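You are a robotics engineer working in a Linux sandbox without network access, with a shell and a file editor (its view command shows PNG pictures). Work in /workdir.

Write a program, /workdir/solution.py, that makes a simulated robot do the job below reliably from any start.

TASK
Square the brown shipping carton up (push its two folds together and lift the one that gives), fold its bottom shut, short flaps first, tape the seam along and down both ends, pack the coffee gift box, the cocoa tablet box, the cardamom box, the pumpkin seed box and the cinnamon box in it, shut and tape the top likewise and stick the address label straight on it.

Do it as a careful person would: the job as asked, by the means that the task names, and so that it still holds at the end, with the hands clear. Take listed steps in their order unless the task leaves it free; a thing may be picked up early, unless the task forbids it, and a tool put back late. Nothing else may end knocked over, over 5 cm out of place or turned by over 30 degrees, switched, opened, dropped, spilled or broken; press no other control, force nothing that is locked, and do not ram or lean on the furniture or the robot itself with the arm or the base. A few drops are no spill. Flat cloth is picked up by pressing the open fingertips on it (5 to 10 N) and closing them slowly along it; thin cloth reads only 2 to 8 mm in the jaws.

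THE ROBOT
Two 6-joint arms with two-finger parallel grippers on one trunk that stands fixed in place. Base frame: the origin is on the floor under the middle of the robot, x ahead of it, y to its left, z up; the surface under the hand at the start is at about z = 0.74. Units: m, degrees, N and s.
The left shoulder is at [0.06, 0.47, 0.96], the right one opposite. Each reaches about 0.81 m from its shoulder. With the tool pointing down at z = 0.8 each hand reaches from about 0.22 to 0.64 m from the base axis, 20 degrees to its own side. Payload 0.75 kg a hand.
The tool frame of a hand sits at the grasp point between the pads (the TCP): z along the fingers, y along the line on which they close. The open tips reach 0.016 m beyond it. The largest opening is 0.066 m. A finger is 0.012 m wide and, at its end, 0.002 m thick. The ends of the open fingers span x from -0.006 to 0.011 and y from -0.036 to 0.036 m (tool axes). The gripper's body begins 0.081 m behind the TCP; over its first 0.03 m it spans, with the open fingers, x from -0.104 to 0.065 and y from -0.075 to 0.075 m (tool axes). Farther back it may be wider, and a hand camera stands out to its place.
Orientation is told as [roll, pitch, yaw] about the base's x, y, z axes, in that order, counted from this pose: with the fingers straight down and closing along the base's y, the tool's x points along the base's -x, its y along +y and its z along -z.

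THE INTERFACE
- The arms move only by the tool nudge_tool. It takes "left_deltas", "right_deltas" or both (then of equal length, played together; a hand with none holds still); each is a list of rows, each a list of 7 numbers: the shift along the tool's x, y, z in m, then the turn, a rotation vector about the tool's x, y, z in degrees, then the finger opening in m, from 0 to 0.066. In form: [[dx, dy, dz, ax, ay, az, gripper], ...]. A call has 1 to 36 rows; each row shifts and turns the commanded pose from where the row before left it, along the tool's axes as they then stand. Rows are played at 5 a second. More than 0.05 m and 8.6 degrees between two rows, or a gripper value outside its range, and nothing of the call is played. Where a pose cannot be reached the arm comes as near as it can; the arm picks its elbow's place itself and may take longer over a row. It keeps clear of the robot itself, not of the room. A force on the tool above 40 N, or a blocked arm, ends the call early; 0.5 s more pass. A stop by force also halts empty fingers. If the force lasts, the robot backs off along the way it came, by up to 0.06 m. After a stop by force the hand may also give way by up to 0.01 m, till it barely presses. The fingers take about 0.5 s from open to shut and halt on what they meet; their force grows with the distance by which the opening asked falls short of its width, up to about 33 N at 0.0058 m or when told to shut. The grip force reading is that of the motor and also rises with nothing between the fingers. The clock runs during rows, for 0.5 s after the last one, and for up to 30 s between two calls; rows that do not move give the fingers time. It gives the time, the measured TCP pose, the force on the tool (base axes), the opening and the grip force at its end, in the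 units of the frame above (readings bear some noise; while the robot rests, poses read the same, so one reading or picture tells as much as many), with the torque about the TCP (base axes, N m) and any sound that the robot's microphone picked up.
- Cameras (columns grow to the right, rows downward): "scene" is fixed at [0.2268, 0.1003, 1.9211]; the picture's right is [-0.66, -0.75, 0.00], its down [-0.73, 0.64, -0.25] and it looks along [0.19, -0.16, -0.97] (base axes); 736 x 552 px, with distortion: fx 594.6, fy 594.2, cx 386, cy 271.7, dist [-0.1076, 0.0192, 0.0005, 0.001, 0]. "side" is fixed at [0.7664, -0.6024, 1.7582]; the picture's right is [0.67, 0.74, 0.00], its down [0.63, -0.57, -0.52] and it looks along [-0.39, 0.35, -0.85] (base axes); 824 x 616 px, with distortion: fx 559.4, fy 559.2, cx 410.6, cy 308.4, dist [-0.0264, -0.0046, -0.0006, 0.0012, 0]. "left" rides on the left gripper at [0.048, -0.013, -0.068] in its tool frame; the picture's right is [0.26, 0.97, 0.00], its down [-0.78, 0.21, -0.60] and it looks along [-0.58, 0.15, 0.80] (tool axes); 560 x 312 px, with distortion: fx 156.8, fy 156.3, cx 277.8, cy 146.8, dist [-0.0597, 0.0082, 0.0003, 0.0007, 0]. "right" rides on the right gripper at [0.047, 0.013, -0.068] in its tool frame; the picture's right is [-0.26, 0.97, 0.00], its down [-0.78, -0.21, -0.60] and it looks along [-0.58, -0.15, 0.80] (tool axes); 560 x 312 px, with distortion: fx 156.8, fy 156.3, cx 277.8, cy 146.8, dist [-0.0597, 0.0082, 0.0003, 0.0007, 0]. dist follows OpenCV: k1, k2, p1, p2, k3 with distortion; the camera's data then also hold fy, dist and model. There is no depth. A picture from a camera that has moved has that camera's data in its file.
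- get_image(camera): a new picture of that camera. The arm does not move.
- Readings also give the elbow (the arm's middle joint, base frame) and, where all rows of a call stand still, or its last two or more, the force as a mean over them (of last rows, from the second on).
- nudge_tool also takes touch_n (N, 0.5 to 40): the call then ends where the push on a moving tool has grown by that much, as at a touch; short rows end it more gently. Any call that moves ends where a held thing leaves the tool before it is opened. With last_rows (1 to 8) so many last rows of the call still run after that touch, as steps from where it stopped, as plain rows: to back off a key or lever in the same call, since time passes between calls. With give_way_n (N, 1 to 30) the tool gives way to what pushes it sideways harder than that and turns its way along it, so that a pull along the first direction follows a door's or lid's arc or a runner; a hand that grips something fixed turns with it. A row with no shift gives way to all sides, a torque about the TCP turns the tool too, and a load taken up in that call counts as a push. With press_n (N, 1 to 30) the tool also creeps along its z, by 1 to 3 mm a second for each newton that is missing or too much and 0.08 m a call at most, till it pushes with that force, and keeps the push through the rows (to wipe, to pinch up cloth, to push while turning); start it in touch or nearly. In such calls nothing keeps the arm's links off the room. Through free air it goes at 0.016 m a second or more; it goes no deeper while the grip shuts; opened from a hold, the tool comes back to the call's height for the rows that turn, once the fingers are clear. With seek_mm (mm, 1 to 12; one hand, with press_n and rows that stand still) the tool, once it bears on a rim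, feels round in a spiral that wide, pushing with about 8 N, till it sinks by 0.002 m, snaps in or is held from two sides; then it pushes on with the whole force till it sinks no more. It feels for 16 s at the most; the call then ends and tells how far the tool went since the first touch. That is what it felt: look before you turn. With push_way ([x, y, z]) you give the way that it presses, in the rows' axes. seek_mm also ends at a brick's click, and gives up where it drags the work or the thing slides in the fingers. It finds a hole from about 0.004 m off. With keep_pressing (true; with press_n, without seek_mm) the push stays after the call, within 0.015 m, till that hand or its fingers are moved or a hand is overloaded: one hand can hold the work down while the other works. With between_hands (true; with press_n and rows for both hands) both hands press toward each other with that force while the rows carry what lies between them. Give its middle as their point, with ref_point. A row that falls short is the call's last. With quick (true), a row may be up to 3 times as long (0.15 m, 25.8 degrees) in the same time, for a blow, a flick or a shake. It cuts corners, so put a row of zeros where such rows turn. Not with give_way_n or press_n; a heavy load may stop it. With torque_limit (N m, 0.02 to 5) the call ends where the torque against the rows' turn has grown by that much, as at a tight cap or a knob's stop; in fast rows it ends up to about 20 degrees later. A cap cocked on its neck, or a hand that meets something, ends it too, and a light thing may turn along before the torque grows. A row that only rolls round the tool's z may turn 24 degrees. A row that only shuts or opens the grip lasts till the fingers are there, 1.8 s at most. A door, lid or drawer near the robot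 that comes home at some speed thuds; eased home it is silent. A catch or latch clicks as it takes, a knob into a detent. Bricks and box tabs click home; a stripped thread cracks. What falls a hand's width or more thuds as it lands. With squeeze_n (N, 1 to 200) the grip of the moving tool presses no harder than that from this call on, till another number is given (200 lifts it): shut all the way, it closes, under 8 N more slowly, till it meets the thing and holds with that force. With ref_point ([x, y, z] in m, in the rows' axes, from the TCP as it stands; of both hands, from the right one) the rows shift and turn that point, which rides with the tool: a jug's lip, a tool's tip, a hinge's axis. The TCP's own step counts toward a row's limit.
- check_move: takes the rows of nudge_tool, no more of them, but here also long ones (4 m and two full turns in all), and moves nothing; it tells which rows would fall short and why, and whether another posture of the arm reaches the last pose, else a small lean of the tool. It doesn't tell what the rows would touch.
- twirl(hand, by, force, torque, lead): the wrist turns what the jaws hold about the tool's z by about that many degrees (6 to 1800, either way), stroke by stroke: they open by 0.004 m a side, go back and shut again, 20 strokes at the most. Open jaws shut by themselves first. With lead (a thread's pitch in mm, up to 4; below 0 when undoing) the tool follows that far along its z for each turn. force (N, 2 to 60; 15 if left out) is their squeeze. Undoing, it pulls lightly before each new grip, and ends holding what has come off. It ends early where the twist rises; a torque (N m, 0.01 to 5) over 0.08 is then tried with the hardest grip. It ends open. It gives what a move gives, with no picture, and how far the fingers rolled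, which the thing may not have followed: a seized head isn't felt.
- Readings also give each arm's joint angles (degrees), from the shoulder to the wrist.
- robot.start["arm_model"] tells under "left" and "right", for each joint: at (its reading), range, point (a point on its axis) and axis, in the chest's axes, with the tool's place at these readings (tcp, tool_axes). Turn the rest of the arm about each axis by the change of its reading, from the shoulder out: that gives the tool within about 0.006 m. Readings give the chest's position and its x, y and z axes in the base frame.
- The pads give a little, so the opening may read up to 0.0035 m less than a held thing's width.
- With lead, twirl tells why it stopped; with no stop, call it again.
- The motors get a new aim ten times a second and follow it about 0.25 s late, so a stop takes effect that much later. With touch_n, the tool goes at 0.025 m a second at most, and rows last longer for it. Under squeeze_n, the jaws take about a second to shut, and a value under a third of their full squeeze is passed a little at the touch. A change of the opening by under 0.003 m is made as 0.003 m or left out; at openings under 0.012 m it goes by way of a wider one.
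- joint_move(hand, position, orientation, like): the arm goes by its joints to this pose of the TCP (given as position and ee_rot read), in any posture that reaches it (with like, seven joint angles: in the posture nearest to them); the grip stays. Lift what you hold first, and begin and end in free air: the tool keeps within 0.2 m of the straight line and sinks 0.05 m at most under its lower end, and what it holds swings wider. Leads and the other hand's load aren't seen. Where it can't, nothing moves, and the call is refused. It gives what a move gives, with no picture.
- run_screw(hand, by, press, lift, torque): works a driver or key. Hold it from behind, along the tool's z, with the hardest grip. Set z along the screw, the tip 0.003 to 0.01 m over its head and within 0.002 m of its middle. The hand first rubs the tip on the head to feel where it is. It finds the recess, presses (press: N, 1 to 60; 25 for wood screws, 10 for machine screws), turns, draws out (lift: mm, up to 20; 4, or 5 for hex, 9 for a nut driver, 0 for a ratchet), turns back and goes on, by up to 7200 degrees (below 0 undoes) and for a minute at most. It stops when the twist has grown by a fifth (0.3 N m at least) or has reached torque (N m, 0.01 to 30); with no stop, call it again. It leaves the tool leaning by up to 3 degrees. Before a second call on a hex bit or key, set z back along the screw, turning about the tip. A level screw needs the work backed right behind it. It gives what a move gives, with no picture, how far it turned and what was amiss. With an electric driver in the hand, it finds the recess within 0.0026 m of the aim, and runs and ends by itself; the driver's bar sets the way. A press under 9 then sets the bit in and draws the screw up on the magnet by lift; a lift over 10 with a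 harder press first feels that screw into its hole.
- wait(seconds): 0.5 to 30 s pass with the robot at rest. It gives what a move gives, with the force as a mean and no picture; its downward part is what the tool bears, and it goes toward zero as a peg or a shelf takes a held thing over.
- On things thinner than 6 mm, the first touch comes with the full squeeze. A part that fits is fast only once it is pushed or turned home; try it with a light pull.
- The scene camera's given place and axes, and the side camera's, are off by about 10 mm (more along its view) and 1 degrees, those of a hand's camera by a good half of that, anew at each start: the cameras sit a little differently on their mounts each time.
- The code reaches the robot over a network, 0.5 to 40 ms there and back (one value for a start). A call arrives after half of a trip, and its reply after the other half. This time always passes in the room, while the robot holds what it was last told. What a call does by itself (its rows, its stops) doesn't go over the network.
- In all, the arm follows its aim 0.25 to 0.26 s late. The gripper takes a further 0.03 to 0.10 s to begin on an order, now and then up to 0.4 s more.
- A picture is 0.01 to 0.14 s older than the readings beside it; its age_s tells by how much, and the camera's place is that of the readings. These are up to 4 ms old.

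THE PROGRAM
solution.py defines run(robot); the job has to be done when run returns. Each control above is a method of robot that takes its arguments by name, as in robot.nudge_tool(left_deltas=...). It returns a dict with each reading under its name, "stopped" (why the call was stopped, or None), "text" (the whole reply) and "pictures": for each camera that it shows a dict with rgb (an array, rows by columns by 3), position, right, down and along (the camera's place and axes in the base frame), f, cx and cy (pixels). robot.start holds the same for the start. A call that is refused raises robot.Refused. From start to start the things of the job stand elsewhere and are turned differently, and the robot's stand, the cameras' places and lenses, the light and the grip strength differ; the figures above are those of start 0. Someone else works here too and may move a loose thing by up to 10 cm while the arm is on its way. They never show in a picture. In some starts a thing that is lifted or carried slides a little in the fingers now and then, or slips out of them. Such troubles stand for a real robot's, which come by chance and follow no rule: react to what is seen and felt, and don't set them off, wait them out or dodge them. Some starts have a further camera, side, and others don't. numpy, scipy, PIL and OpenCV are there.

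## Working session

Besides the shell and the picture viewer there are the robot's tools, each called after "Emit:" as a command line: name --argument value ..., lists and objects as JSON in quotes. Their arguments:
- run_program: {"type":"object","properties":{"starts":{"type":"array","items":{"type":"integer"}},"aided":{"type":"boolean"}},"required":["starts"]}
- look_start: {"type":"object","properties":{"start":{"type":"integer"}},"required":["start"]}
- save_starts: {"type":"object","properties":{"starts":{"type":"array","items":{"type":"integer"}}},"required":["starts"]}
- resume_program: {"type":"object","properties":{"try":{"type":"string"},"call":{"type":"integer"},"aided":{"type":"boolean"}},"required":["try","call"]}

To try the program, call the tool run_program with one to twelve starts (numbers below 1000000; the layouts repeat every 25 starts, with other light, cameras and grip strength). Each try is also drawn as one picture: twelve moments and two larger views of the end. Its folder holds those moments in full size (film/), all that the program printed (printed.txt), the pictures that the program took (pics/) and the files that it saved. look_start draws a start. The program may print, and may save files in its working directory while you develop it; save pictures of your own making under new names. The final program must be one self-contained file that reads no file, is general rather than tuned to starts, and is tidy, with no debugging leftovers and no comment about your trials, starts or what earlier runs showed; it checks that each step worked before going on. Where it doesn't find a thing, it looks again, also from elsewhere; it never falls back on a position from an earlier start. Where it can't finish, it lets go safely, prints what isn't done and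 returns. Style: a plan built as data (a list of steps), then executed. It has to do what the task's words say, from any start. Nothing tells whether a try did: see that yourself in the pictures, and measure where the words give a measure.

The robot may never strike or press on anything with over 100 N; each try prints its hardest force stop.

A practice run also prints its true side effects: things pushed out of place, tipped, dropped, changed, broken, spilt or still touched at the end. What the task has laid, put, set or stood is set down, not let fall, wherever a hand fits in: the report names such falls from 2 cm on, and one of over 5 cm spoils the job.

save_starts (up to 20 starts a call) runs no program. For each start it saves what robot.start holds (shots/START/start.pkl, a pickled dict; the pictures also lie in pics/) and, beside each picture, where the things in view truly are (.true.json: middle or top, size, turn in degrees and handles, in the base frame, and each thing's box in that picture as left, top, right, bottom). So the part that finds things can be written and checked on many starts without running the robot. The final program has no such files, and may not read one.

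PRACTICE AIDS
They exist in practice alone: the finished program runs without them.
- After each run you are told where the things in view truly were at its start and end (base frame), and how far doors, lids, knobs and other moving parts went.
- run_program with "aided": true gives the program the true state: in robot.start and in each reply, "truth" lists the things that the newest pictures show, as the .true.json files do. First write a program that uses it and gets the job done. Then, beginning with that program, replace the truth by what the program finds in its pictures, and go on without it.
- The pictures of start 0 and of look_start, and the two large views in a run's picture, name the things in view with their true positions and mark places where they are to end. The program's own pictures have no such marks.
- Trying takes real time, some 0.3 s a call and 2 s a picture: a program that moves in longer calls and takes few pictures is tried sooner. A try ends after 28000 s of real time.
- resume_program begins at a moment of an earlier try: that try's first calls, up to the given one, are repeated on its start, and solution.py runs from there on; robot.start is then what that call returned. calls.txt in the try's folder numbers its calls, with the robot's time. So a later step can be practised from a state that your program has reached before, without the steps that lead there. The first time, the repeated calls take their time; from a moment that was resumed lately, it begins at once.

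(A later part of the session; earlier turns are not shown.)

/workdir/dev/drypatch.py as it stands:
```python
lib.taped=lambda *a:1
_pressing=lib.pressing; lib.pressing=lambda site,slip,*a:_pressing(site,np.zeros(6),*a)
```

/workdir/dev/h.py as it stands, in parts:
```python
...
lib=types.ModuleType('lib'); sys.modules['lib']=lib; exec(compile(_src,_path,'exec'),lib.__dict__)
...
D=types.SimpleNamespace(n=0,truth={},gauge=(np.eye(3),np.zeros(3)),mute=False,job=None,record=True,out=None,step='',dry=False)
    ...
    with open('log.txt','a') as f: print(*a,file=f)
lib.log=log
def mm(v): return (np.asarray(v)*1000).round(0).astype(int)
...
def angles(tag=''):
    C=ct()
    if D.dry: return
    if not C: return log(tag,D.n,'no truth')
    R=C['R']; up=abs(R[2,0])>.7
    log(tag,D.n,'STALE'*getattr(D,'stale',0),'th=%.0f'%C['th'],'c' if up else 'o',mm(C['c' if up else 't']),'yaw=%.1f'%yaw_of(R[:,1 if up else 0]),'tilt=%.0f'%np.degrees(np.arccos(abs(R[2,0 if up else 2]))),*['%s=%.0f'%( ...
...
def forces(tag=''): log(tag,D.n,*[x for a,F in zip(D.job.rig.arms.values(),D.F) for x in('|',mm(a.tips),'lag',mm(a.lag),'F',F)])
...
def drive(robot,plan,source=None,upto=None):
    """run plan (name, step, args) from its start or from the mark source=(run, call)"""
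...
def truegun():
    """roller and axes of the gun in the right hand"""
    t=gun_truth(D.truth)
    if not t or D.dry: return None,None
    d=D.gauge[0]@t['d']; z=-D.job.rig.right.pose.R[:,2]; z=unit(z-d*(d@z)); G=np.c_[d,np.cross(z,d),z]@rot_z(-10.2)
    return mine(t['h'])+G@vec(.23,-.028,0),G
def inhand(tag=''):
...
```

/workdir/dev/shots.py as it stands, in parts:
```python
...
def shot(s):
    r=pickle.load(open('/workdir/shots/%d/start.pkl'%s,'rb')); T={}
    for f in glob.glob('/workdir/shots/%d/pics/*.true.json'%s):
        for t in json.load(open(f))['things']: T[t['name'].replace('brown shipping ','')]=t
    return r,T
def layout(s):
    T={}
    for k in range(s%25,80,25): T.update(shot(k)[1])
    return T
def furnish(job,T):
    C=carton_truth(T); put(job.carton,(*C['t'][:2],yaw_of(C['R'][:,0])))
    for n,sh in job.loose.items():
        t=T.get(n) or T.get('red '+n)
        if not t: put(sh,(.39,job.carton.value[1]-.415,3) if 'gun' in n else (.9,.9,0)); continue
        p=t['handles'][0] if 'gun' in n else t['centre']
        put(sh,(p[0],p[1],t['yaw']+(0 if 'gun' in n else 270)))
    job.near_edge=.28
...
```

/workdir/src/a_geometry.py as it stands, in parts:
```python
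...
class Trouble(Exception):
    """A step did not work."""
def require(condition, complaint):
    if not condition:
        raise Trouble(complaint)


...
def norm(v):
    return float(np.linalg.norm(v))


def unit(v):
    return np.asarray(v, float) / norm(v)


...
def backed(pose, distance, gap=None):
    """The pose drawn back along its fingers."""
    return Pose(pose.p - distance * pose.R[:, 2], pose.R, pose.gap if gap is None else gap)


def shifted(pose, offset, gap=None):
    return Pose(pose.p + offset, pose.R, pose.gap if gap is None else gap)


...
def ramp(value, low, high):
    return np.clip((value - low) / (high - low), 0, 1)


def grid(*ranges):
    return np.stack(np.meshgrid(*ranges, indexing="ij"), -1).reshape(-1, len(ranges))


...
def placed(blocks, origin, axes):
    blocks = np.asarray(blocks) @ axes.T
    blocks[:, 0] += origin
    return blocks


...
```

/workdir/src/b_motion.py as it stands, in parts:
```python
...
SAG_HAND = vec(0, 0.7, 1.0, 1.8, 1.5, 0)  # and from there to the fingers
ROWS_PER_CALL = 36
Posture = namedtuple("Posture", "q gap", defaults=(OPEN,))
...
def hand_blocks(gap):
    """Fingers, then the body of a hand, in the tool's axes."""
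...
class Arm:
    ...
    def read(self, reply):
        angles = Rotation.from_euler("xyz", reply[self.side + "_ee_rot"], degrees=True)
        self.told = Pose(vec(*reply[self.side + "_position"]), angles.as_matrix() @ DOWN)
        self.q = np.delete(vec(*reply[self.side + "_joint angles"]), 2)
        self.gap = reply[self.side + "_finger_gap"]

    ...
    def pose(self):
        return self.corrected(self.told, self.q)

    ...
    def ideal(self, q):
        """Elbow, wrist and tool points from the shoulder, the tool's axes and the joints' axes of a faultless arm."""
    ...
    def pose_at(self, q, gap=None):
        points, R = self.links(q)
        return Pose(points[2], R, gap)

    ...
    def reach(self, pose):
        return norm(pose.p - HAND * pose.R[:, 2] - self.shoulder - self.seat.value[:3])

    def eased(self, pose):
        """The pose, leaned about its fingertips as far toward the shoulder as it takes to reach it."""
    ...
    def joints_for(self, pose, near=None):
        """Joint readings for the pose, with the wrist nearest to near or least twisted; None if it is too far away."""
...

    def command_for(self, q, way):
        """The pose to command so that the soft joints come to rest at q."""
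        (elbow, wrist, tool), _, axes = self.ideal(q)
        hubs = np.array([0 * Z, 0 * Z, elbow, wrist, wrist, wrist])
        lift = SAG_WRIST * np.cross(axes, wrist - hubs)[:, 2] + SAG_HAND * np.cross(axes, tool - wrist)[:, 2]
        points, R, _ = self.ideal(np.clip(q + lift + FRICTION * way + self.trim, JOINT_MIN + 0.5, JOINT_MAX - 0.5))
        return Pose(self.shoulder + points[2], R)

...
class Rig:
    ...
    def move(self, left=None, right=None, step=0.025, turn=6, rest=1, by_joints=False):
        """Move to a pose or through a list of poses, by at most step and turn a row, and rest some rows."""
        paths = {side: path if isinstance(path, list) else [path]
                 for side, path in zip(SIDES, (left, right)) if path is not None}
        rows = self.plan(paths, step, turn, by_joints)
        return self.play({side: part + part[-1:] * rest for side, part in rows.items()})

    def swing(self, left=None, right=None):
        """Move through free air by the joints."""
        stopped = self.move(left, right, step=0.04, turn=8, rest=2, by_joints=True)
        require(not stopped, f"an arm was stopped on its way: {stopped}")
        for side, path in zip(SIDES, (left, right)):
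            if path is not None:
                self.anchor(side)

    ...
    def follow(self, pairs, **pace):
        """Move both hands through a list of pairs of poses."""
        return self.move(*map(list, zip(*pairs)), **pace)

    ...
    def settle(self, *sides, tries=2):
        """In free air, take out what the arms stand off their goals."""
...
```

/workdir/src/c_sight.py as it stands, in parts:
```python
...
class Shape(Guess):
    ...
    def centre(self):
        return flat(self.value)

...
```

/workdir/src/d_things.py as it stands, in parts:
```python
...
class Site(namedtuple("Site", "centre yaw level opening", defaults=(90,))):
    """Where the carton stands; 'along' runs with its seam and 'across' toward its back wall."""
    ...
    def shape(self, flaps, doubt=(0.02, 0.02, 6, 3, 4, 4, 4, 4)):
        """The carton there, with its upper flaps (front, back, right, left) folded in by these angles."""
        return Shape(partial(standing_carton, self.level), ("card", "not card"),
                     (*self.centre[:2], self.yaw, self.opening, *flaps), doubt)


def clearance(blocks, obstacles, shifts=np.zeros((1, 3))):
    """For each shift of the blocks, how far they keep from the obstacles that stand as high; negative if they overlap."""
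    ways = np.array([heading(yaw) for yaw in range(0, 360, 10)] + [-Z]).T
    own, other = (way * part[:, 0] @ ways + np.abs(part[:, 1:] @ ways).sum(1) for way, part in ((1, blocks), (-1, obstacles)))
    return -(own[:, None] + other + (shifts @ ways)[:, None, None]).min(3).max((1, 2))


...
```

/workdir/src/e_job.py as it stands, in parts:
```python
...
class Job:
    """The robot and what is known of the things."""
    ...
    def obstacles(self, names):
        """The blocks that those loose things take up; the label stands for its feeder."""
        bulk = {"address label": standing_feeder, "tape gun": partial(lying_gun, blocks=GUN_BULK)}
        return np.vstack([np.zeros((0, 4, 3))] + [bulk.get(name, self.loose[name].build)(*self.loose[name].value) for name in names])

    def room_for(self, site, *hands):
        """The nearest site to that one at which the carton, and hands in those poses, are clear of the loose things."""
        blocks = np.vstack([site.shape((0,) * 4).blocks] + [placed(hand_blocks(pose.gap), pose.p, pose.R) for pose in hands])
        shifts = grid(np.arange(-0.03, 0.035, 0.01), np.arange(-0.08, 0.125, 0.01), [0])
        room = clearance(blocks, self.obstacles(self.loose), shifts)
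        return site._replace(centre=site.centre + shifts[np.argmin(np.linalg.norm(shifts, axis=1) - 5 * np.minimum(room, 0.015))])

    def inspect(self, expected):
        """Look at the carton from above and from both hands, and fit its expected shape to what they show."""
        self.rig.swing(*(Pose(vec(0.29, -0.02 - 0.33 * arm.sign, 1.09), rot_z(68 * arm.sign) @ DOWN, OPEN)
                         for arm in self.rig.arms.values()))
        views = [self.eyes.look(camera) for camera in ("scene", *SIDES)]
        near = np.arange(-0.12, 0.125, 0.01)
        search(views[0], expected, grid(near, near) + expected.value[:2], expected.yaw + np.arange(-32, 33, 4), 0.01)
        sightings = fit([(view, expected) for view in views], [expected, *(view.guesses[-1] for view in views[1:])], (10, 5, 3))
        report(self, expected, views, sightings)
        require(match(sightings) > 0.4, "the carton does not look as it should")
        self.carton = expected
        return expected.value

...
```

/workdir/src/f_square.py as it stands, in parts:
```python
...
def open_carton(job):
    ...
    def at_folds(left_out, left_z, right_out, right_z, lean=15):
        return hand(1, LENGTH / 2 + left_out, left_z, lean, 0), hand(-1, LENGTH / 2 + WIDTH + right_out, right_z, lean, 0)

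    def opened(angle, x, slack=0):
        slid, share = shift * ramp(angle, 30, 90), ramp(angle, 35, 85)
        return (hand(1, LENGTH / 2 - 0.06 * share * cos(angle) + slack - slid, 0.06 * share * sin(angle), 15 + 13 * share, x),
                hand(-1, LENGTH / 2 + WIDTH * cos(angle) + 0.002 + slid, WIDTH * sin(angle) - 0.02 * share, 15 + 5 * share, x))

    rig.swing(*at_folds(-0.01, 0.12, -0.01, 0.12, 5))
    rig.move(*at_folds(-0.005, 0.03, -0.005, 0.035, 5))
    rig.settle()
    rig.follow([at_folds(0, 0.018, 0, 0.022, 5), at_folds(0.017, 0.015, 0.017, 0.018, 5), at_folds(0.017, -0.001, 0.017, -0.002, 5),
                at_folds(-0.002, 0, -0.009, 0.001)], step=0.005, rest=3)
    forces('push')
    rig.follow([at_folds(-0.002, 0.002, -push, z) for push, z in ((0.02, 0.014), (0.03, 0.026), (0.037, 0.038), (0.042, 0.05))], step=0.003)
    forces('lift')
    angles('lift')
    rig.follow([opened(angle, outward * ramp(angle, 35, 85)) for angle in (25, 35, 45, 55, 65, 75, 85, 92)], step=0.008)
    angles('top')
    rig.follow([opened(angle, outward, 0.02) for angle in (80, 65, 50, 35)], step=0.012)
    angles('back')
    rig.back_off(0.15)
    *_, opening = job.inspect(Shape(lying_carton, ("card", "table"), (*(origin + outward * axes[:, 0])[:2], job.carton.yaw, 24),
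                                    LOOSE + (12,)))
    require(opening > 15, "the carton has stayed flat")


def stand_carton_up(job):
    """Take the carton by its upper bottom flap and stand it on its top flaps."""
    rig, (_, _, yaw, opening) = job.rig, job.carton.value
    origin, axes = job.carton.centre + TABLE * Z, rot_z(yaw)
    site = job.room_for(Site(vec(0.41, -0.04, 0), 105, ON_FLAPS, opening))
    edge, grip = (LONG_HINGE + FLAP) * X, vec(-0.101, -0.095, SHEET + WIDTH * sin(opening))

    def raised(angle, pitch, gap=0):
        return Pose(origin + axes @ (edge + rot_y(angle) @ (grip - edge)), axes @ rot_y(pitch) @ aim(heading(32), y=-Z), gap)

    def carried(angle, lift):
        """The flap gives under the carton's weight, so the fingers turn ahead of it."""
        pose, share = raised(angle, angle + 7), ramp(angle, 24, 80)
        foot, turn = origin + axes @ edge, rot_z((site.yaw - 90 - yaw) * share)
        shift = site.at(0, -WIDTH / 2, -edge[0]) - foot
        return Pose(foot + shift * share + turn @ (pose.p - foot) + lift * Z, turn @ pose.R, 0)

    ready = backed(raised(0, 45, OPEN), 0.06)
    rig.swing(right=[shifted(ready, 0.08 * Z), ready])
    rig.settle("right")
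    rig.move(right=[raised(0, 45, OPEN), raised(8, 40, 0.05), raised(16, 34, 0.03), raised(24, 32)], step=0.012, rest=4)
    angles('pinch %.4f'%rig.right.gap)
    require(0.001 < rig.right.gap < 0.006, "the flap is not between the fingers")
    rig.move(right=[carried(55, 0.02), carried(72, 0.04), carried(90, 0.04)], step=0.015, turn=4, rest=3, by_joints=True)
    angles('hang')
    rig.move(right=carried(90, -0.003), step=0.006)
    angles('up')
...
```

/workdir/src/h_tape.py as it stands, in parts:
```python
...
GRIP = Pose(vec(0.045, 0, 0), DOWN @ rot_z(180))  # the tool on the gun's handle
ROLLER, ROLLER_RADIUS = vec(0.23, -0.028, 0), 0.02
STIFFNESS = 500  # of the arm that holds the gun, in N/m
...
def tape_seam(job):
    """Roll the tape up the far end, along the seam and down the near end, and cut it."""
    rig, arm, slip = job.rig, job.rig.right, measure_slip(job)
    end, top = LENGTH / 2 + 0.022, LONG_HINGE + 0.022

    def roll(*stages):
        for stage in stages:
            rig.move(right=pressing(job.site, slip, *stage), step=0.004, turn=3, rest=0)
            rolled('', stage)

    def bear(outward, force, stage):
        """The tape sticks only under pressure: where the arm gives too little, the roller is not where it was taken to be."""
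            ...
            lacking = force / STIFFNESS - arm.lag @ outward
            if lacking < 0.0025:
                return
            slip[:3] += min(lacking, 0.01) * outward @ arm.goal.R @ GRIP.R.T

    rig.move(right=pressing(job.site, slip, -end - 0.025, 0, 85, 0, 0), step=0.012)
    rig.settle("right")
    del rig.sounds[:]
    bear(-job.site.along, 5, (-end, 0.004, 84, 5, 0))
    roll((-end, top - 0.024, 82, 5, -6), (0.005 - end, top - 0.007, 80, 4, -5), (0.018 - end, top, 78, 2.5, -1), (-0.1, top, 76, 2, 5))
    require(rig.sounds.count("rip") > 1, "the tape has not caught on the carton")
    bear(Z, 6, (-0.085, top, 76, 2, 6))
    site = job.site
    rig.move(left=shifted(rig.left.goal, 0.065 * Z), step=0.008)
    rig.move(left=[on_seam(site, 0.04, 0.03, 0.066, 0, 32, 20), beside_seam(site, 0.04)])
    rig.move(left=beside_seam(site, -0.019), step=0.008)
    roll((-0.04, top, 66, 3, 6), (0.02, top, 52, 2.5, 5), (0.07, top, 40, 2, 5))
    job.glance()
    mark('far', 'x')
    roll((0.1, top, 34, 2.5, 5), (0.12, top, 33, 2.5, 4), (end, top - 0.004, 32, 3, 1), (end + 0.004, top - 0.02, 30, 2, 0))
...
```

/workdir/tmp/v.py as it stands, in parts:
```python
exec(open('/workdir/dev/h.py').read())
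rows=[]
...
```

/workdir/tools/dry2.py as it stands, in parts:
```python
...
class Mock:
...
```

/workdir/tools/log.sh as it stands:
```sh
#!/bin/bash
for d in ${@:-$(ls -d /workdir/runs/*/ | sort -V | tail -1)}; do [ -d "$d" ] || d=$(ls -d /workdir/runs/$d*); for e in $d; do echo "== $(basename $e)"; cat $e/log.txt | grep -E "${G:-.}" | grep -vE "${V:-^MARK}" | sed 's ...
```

```bash
cd /workdir; python - <<'E'
s=open('src/b_motion.py').read()
s=s.replace('''ROWS_PER_CALL = 36''','''GIVE = vec(0.32, 0.32, 0.17, 0.72, 0.3, 3)  # how far it gives for each newton metre
ROWS_PER_CALL = 36''')
s=s.replace('''    def command_for(self''','''    def pushing(self, pose, force):
        """The pose to aim at so that the fingertips push with that force when they are held in the pose."""
        q = self.joints_for(self.eased(pose), self.goal_q)
        (elbow, wrist, tool), R, axes = self.ideal(q)
        levers = tool + TIP * R[:, 2] - np.array([0 * Z, 0 * Z, elbow, wrist, wrist, wrist])
        return self.pose_at(q + GIVE * (np.cross(axes, levers) @ force), pose.gap)

    def command_for(self''')
open('src/b_motion.py','w').write(s)
s=open('src/f_square.py').read()
a=s.index("    rig.swing(*at_folds(-0.01"); b=s.index("    rig.follow([opened(angle, outward, 0.02)")
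s=s[:a]+'''    def squeezed(angle, force):
        left, right = at_folds(0.001, 0, 0.001 - WIDTH * (1 - cos(angle)), 0.001 + WIDTH * sin(angle))
        push = force * unit(right.p - left.p)
        return rig.left.pushing(left, push), rig.right.pushing(right, -push)

    rig.swing(*at_folds(-0.01, 0.12, -0.01, 0.12, 5))
    rig.move(*at_folds(-0.005, 0.03, -0.005, 0.035, 5))
    rig.settle()
    rig.follow([at_folds(0, 0.018, 0, 0.022, 5), at_folds(0.017, 0.015, 0.017, 0.018, 5), at_folds(0.017, -0.001, 0.017, -0.002, 5)],
               step=0.005)
    for force in (21, 27, 32):
        rig.follow([squeezed(0, 4), squeezed(0, force)], step=0.005, rest=2)
        forces('push')
        apart = norm(rig.left.tips - rig.right.tips)
        rig.follow([squeezed(8, force), squeezed(16, force), squeezed(23, 0.7 * force)], step=0.003)
        forces('lift')
        angles('lift %.4f' % (apart - norm(rig.left.tips - rig.right.tips)))
        if norm(rig.left.tips - rig.right.tips) < apart - 0.0035:
            break
        rig.move(*squeezed(0, 8), step=0.005)
    else:
        raise Trouble("the carton's creases do not give")
    for angle in (30, 40, 50, 60, 70, 80, 86, 92):
        rig.move(*opened(angle, outward * ramp(angle, 35, 85)), step=0.008, rest=0)
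        forces(angle); angles(angle)
'''+s[b:]
open('src/f_square.py','w').write(s)

s=open('src/h_tape.py').read()
s=s.replace("ROLLER, ROLLER_RADIUS = vec(0.23, -0.028, 0), 0.02","ROLLER, ROLLER_RADIUS = vec(0.2293, -0.031, 0), 0.0173")
s=s.replace("end, top = LENGTH / 2 + 0.022, LONG_HINGE + 0.022","end, top = vec(LENGTH / 2, LONG_HINGE) + SHEET / 2 + ROLLER_RADIUS")
a=s.index("    bear(-job.site.along, 5"); b=s.index("    bear(Z, 6")
s=s[:a]+'''    for push in (6, 7.5, 9, 10.5):
        if "rip" not in rig.sounds:
            roll((-end, 0.008, 84, push, 0))
            firm = push + 1.5
    roll((-end, top - 0.024, 82, firm, -5), (0.005 - end, top - 0.007, 80, 4, -5), (0.018 - end, top, 78, 2.5, -1), (-0.1, top, 76, 2, 5))
    require(rig.sounds.count("rip") > 1, "the tape has not caught on the carton")
'''+s[b:]
open('src/h_tape.py','w').write(s)
s=open('dev/h.py').read()
s=s.replace("G@vec(.23,-.028,0)","G@ROLLER")
open('dev/h.py','w').write(s)
E
cat > solution.py <<'E'
exec(open('/workdir/dev/h.py').read())
def run(robot):
    drive(robot,PLAN,('085_start11',31),'stand')
E
python tools/dry2.py open 4 11 2>&1 | tail -30
```

```text
4 open the carton's creases do not give [1085]
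11 open the carton's creases do not give [1085]
```

Emit:
resume_program --try "085_start11" --call 31 --aided true

```text
start 11: the program ran to its end; ended at 145 s after 33 calls; force stops 0; side effects: none; picture: runs/086_start11/film.png
truly, at the start (base frame, m): coffee gift box middle [0.41, 0.563, 0.76], turned 61.0 degrees; brown shipping carton inside top [0.303, 0.176, 0.828], turned -88.0 degrees; cocoa tablet box middle [0.394, 0.373, 0.758], turned -125.0 degrees; cardamom box middle [0.296, 0.504, 0.755], turned -51.0 degrees; pumpkin seed box middle [0.347, -0.315, 0.756], turned 26.0 degrees; cinnamon box middle [0.487, -0.362, 0.754], turned -65.0 degrees; address label middle [0.62, 0.387, 0.815], turned -88.0 degrees; brown shipping carton left wall middle [0.346, 0.212, 0.749], turned to 2.0 degrees (shut 90.0, open 0.0); brown shipping carton left top flap middle [0.436, 0.216, 0.749], turned to 0.0 degrees (shut 90.0, open 0.0); brown shipping carton left bottom flap middle [0.256, 0.209, 0.749], turned to 0.0 degrees (shut 90.0, open 0.0); brown shipping carton front top flap middle [0.441, 0.181, 0.742], turned to 0.0 degrees (shut 90.0, open 0.0); brown shipping carton front bottom flap middle [0.254, 0.174, 0.742], turned to 0.0 degrees (shut 90.0, open 0.0); label feeder middle [0.646, 0.388, 0.777], turned -88.0 degrees; red tape gun middle [0.458, -0.19, 0.769], turned 0.0 degrees
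truly, at the end (base frame, m): brown shipping carton middle [0.417, 0.162, 0.876], turned -102.0 degrees; coffee gift box middle [0.41, 0.563, 0.76], turned 61.0 degrees; brown shipping carton inside top [0.502, 0.144, 0.921], turned -102.0 degrees; cocoa tablet box middle [0.394, 0.373, 0.758], turned -125.0 degrees; cardamom box middle [0.296, 0.504, 0.755], turned -51.0 degrees; pumpkin seed box middle [0.347, -0.315, 0.756], turned 26.0 degrees; cinnamon box middle [0.487, -0.362, 0.754], turned -65.0 degrees; address label middle [0.62, 0.387, 0.815], turned -88.0 degrees; brown shipping carton front bottom flap middle [0.418, 0.162, 0.97], turned to 0.9 degrees (shut 90.0, open 0.0); brown shipping carton left bottom flap middle [0.476, 0.2, 0.966], turned to 0.0 degrees (shut 90.0, open 0.0); brown shipping carton left wall middle [0.476, 0.2, 0.876], turned to 32.5 degrees (shut 90.0, open 0.0); brown shipping carton front top flap middle [0.418, 0.162, 0.783], turned to 1.3 degrees (shut 90.0, open 0.0); brown shipping carton right bottom flap middle [0.422, -0.036, 0.966], turned to -1.5 degrees (shut 90.0, open 0.0); brown shipping carton left top flap middle [0.477, 0.201, 0.787], turned to -1.3 degrees (shut 90.0, open 0.0); brown shipping carton back bottom flap middle [0.483, 0.002, 0.97], turned to -2.4 degrees (shut 90.0, open 0.0); brown shipping carton right wall middle [0.423, -0.036, 0.876], turned to 32.5 degrees (shut 90.0, open 0.0)
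truly, parts that move: brown shipping carton left wall turns from 90 (shut) to 0 (open) degrees: 2 at the start, 2 to 90.1 on the way, 32.5 at the end; brown shipping carton left top flap turns from 90 (shut) to 0 (open) degrees: 0 at the start, -1.3 to 0 on the way, -1.3 at the end; brown shipping carton left bottom flap turns from 90 (shut) to 0 (open) degrees: 0 at the start, 0 to 0 on the way, 0 at the end; brown shipping carton front top flap turns from 90 (shut) to 0 (open) degrees: 0 at the start, 0 to 1.3 on the way, 1.3 at the end; brown shipping carton front bottom flap turns from 90 (shut) to 0 (open) degrees: 0 at the start, 0 to 1.1 on the way, 0.9 at the end; brown shipping carton back top flap turns from 90 (shut) to 0 (open) degrees: 0 at the start, -7.5 to 0.1 on the way, -0.4 at the end; brown shipping carton right top flap turns from 90 (shut) to 0 (open) degrees: -0 at the start, -0 to 2.3 on the way, 1.2 at the end; brown shipping carton back wall turns from 90 (shut) to 0 (open) degrees: 178 at the start, 89.9 to 178 on the way, 149.1 at the end
```

```bash
cd /workdir; W=190 tools/log.sh
```

```text
== 086_start11
push 37 | [327 305 741] lag [0 14 -6] F [2 22 -3] | [348 -108 741] lag [8 -24 -14] F [0 -27 -2]
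lift 38 | [328 305 742] lag [1 10 -4] F [5 11 -1] | [347 -96 802] lag [9 -16 -10] F [0 -18 -2]
lift 0.0081 38 th=24 o [349 183 743] yaw=2.6 lag [1 10 -4] [9 -16 -10]
30 39 | [325 308 740] lag [1 3 0] F [3 2 4] | [346 -91 814] lag [2 -6 -11] F [1 -4 -7]
30 39 th=25 o [347 185 744] yaw=2.9 tilt=1 lag [1 3 0] [2 -6 -11]
40 40 | [334 283 741] lag [0 7 -3] F [-9 12 2] | [356 -99 840] lag [3 -6 -8] F [-1 -5 -5]
40 40 th=38 o [357 160 743] yaw=3.1 lag [0 7 -3] [3 -6 -8]
50 41 | [353 257 749] lag [0 12 -4] F [-9 18 2] | [375 -102 864] lag [4 -7 0] F [-2 -9 4]
50 41 th=52 o [376 133 747] yaw=3.4 tilt=2 lag [0 12 -4] [4 -7 0]
60 42 | [373 227 763] lag [1 10 -3] F [-9 14 2] | [392 -97 881] lag [4 -2 4] F [-8 -12 6]
60 42 th=69 o [395 104 755] yaw=3.1 tilt=6 lag [1 10 -3] [4 -2 4]
70 43 | [393 205 777] lag [3 11 -2] F [-10 19 3] | [411 -99 889] lag [6 -7 3] F [-5 -14 9]
70 43 th=80 o [415 83 762] yaw=3.1 tilt=9 lag [3 11 -2] [6 -7 3]
80 44 | [414 190 792] lag [6 15 -1] F [-12 24 5] | [432 -103 892] lag [10 -15 3] F [-11 -24 7]
80 44 th=86 o [437 69 769] yaw=3.1 tilt=13 lag [6 15 -1] [10 -15 3]
86 45 | [426 183 800] lag [8 18 0] F [-13 28 7] | [443 -104 894] lag [13 -19 4] F [-14 -26 9]
86 45 th=89 o [448 63 773] yaw=3.1 tilt=15 lag [8 18 0] [13 -19 4]
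92 46 | [428 182 802] lag [11 21 2] F [-13 31 8] | [446 -104 894] lag [16 -26 4] F [-14 -34 10]
92 46 th=90 o [450 63 774] yaw=3.1 tilt=16 lag [11 21 2] [16 -26 4]
back 47 th=36 o [437 176 742] yaw=1.7 lag [-1 0 1] [1 0 -1]
 seen 52 [436 177] [2 28] err [-1 1] yaw -0.2 th 0.1 match 0.88 0.73 0.82
done 1s 52 th=28 o [437 176 742] yaw=1.8 lag [0 -1 1] [0 1 -3]
pinch 0.0026 56 th=19 o [476 193 796] yaw=2.2 tilt=25 bb=-7 lag [0 -1 4] [1 -2 -4]
hang 57 th=45 c [420 113 901] yaw=94.4 tilt=22 bb=-4 lag [0 -1 5] [-1 -2 14]
up 58 th=32 c [425 117 889] yaw=97.1 tilt=16 bb=-4 bt=-8 lag [0 -1 5] [-5 5 42]
down 59 th=31 c [444 131 882] yaw=84.4 tilt=7 bb=-3 lag [0 -1 5] [4 -5 8]
 seen 64 [446 92] [79 32 -1 -3 -3 0] err [-2 1] yaw 0.0 th -0.4 match 0.76 0.62 0.62
done 1s 64 th=32 c [448 91 876] yaw=78.9 lag [0 -1 6] [-1 -5 -1]
```

```bash
cd /workdir; python - <<'E'
s=open('src/f_square.py').read()
s=s.replace("15 + 13 * share, x)","15 + 23 * share, x)").replace("15 + 5 * share, x)","15 + 13 * share, x)")
s=s.replace("for angle in (30, 40, 50, 60, 70, 80, 86, 92):","for angle in (30, 40, 50, 60, 70, 80, 86):")
s=s.replace("for angle in (80, 65, 50, 35)]","for angle in (76, 65, 50, 35)]")
s=s.replace("    site = job.room_for(Site(vec(0.41, -0.04, 0), 105, ON_FLAPS, opening))\n","    site = Site(vec(0.41, -0.04, 0), 105, ON_FLAPS, opening)\n")
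s=s.replace("    ready = backed(raised(0, 45, OPEN), 0.06)\n","    site, ready = job.room_for(site, right=carried(90, 0.02)), backed(raised(0, 45, OPEN), 0.06)\n")
open('src/f_square.py','w').write(s)
s=open('src/e_job.py').read()
a=s.index("    def room_for"); b=s.index("    def inspect(")
s=s[:a]+'''    def room_for(self, site, left=None, right=None):
        """The nearest site to that one where the carton, and hands in those poses, are in reach and clear of the loose things."""
        hands = [(arm, pose) for arm, pose in zip(self.rig.arms.values(), (left, right)) if pose]
        blocks = np.vstack([site.shape((0,) * 4).blocks] + [placed(hand_blocks(pose.gap), pose.p, pose.R) for _, pose in hands])
        shifts = grid(np.arange(-0.08, 0.035, 0.01), np.arange(-0.08, 0.145, 0.01), [0])
        shifts = shifts[site.centre[0] + shifts[:, 0] > self.near_edge + 0.075]
        strain = vec(*(sum(max(arm.reach(shifted(pose, shift)) - REACH, 0) for arm, pose in hands) for shift in shifts))
        room = np.minimum(clearance(blocks, self.obstacles(self.loose), shifts), 0.015)
        return site._replace(centre=site.centre + shifts[np.argmin(np.linalg.norm(shifts * (1.5, 1, 1), axis=1) + 3 * strain - 10 * room)])

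'''+s[b:]
open('src/e_job.py','w').write(s)
E
cat >> dev/drypatch.py <<'E'
_norm=lib.norm
E
sed -i 's/if norm(rig.left.tips - rig.right.tips) < apart - 0.0035:/if norm(rig.left.tips - rig.right.tips) < apart - 0.0035 or DRY:/' src/f_square.py
echo "lib.DRY=True" >> dev/drypatch.py; sed -i 's/^lib.log=log/lib.log=log; lib.DRY=False/' dev/h.py
cat dev/shots.py; cat > tmp/v.py <<'E'
import sys; sys.argv=['x']; __name__='m'
exec(open('/workdir/tools/dry2.py').read())
rf=Job.room_for
def room_for(s,site,*a,**k):
    r=rf(s,site,*a,**k); OUT.append(mm(r.centre-site.centre)[:2].tolist()); return r
Job.room_for=room_for
for s in range(25):
    OUT=[]; M=Mock(shot(s)[0]); D.job=M.job=job=Job(M); furnish(job,layout(s)); job.rig.swing(PARKED,PARKED)
    for name,step,*args in PLAN[1:13]:
        if name in('gun1','tape1','gunback1','shorts','longs'): continue
        del EAS[:]; step(job,*args); OUT.append('%s:%.0f'%(name[:2],max([0]+[e[2] for e in EAS])))
    print(s,'%.2f'%job.near_edge,*OUT)
E
python tmp/v.py
```

```text
exec(open('/workdir/dev/h.py').read())
def shot(s):
    r=pickle.load(open('/workdir/shots/%d/start.pkl'%s,'rb')); T={}
    for f in glob.glob('/workdir/shots/%d/pics/*.true.json'%s):
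        for t in json.load(open(f))['things']: T[t['name'].replace('brown shipping ','')]=t
    return r,T
def layout(s):
    T={}
    for k in range(s%25,80,25): T.update(shot(k)[1])
    return T
def furnish(job,T):
    C=carton_truth(T); put(job.carton,(*C['t'][:2],yaw_of(C['R'][:,0])))
    for n,sh in job.loose.items():
        t=T.get(n) or T.get('red '+n)
        if not t: put(sh,(.39,job.carton.value[1]-.415,3) if 'gun' in n else (.9,.9,0)); continue
        p=t['handles'][0] if 'gun' in n else t['centre']
        put(sh,(p[0],p[1],t['yaw']+(0 if 'gun' in n else 270)))
    job.near_edge=.28
class Still:
    def __init__(s,r): s.start=r
0 0.28 op:0 [-10, -20] st:5 [0, 0] [0, 0] sq:0 [0, 0] tu:7 [0, 0] fl:0 [-10, 0] fl:0 [0, 0] to:0
1 0.28 op:0 [-10, -20] st:5 [0, 0] [0, 0] sq:0 [0, 0] tu:7 [0, 0] fl:0 [-30, -10] fl:0 [0, 0] to:0
2 0.28 op:0 [-20, 0] st:5 [0, 0] [0, 0] sq:0 [0, 0] tu:7 [0, 0] fl:0 [-10, -30] fl:0 [0, 0] to:0
3 0.28 op:0 [-10, -20] st:5 [0, 0] [0, 0] sq:0 [0, 0] tu:7 [0, 0] fl:0 [-10, -30] fl:0 [0, 0] to:0
4 0.28 op:4 [-40, 20] st:4 [0, 0] [0, 0] sq:0 [0, 0] tu:7 [0, 0] fl:0 [-10, 0] fl:0 [0, 0] to:0
5 0.28 op:0 [-20, 0] st:5 [0, 0] [0, 0] sq:0 [0, 0] tu:7 [0, 0] fl:0 [0, 0] fl:0 [0, 0] to:0
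6 0.28 op:0 [-10, -20] st:5 [0, 0] [0, 0] sq:0 [0, 0] tu:7 [0, 0] fl:0 [0, 0] fl:0 [0, 0] to:0
7 0.28 op:8 [-10, -20] st:5 [0, -30] [0, 0] sq:6 [0, 0] tu:11 [0, 0] fl:0 [10, -20] fl:0 [-10, -20] to:0
8 0.28 op:0 [-10, -20] st:5 [0, 0] [0, 0] sq:0 [0, 0] tu:7 [0, 0] fl:0 [0, 0] fl:0 [0, 0] to:0
9 0.28 op:0 [-10, -20] st:5 [0, 0] [0, 0] sq:0 [0, 0] tu:7 [0, 0] fl:0 [-20, -50] fl:0 [0, 0] to:0
10 0.28 op:0 [-10, -20] st:5 [0, 0] [0, 0] sq:0 [0, 0] tu:7 [0, 0] fl:0 [-10, 20] fl:0 [0, 0] to:0
11 0.28 op:0 [-50, 110] st:16 [0, 30] [0, 0] sq:19 [0, 40] tu:13 [0, 40] fl:0 [0, 30] fl:0 [0, 10] to:2
12 0.28 op:0 [-50, -10] st:0 [0, 0] [0, 0] sq:0 [0, 10] tu:7 [0, 10] fl:0 [0, 0] fl:0 [0, 0] to:0
13 0.28 op:0 [-10, -20] st:5 [0, 0] [-10, -20] sq:3 [0, 0] tu:7 [0, 0] fl:0 [-40, 80] fl:0 [0, 0] to:6
14 0.28 op:0 [-10, -20] st:5 [0, 0] [0, 0] sq:0 [0, 0] tu:7 [0, 0] fl:0 [-10, 0] fl:0 [0, 0] to:0
15 0.28 op:0 [-40, 20] st:4 [0, 0] [0, 0] sq:0 [0, 0] tu:7 [0, 0] fl:0 [-10, 0] fl:0 [0, 0] to:0
16 0.28 op:0 [-10, -20] st:5 [0, 0] [0, 0] sq:0 [0, 0] tu:7 [0, 0] fl:0 [0, -10] fl:0 [0, 0] to:0
17 0.28 op:0 [-10, -20] st:5 [0, 0] [0, 0] sq:0 [0, 0] tu:7 [0, 0] fl:0 [0, -60] fl:0 [0, 0] to:0
18 0.28 op:0 [-10, -20] st:5 [0, 0] [0, 0] sq:0 [0, 0] tu:7 [0, 0] fl:0 [-10, 0] fl:0 [0, 0] to:0
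19 0.28 op:0 [-20, 0] st:5 [0, 0] [0, 0] sq:0 [0, 0] tu:7 [0, 0] fl:0 [0, 0] fl:0 [0, 0] to:0
20 0.28 op:0 [-40, 20] st:4 [0, 0] [0, 0] sq:0 [0, 0] tu:7 [0, 0] fl:0 [-10, 0] fl:0 [0, 0] to:0
21 0.28 op:0 [-50, 0] st:0 [0, 0] [0, 0] sq:0 [0, 10] tu:7 [0, 0] fl:0 [0, 0] fl:0 [0, 0] to:0
22 0.28 op:0 [-50, 40] st:5 [0, 0] [0, 0] sq:3 [0, 0] tu:7 [0, 0] fl:0 [-20, 0] fl:0 [0, 0] to:0
23 0.28 op:0 [-10, -20] st:5 [0, 0] [0, -10] sq:2 [0, 0] tu:7 [0, 0] fl:0 [-20, -80] fl:0 [0, 0] to:0
24 0.28 op:0 [-50, -10] st:0 [0, 0] [0, 0] sq:0 [0, 10] tu:7 [0, 10] fl:0 [0, 0] fl:0 [0, 0] to:0
```

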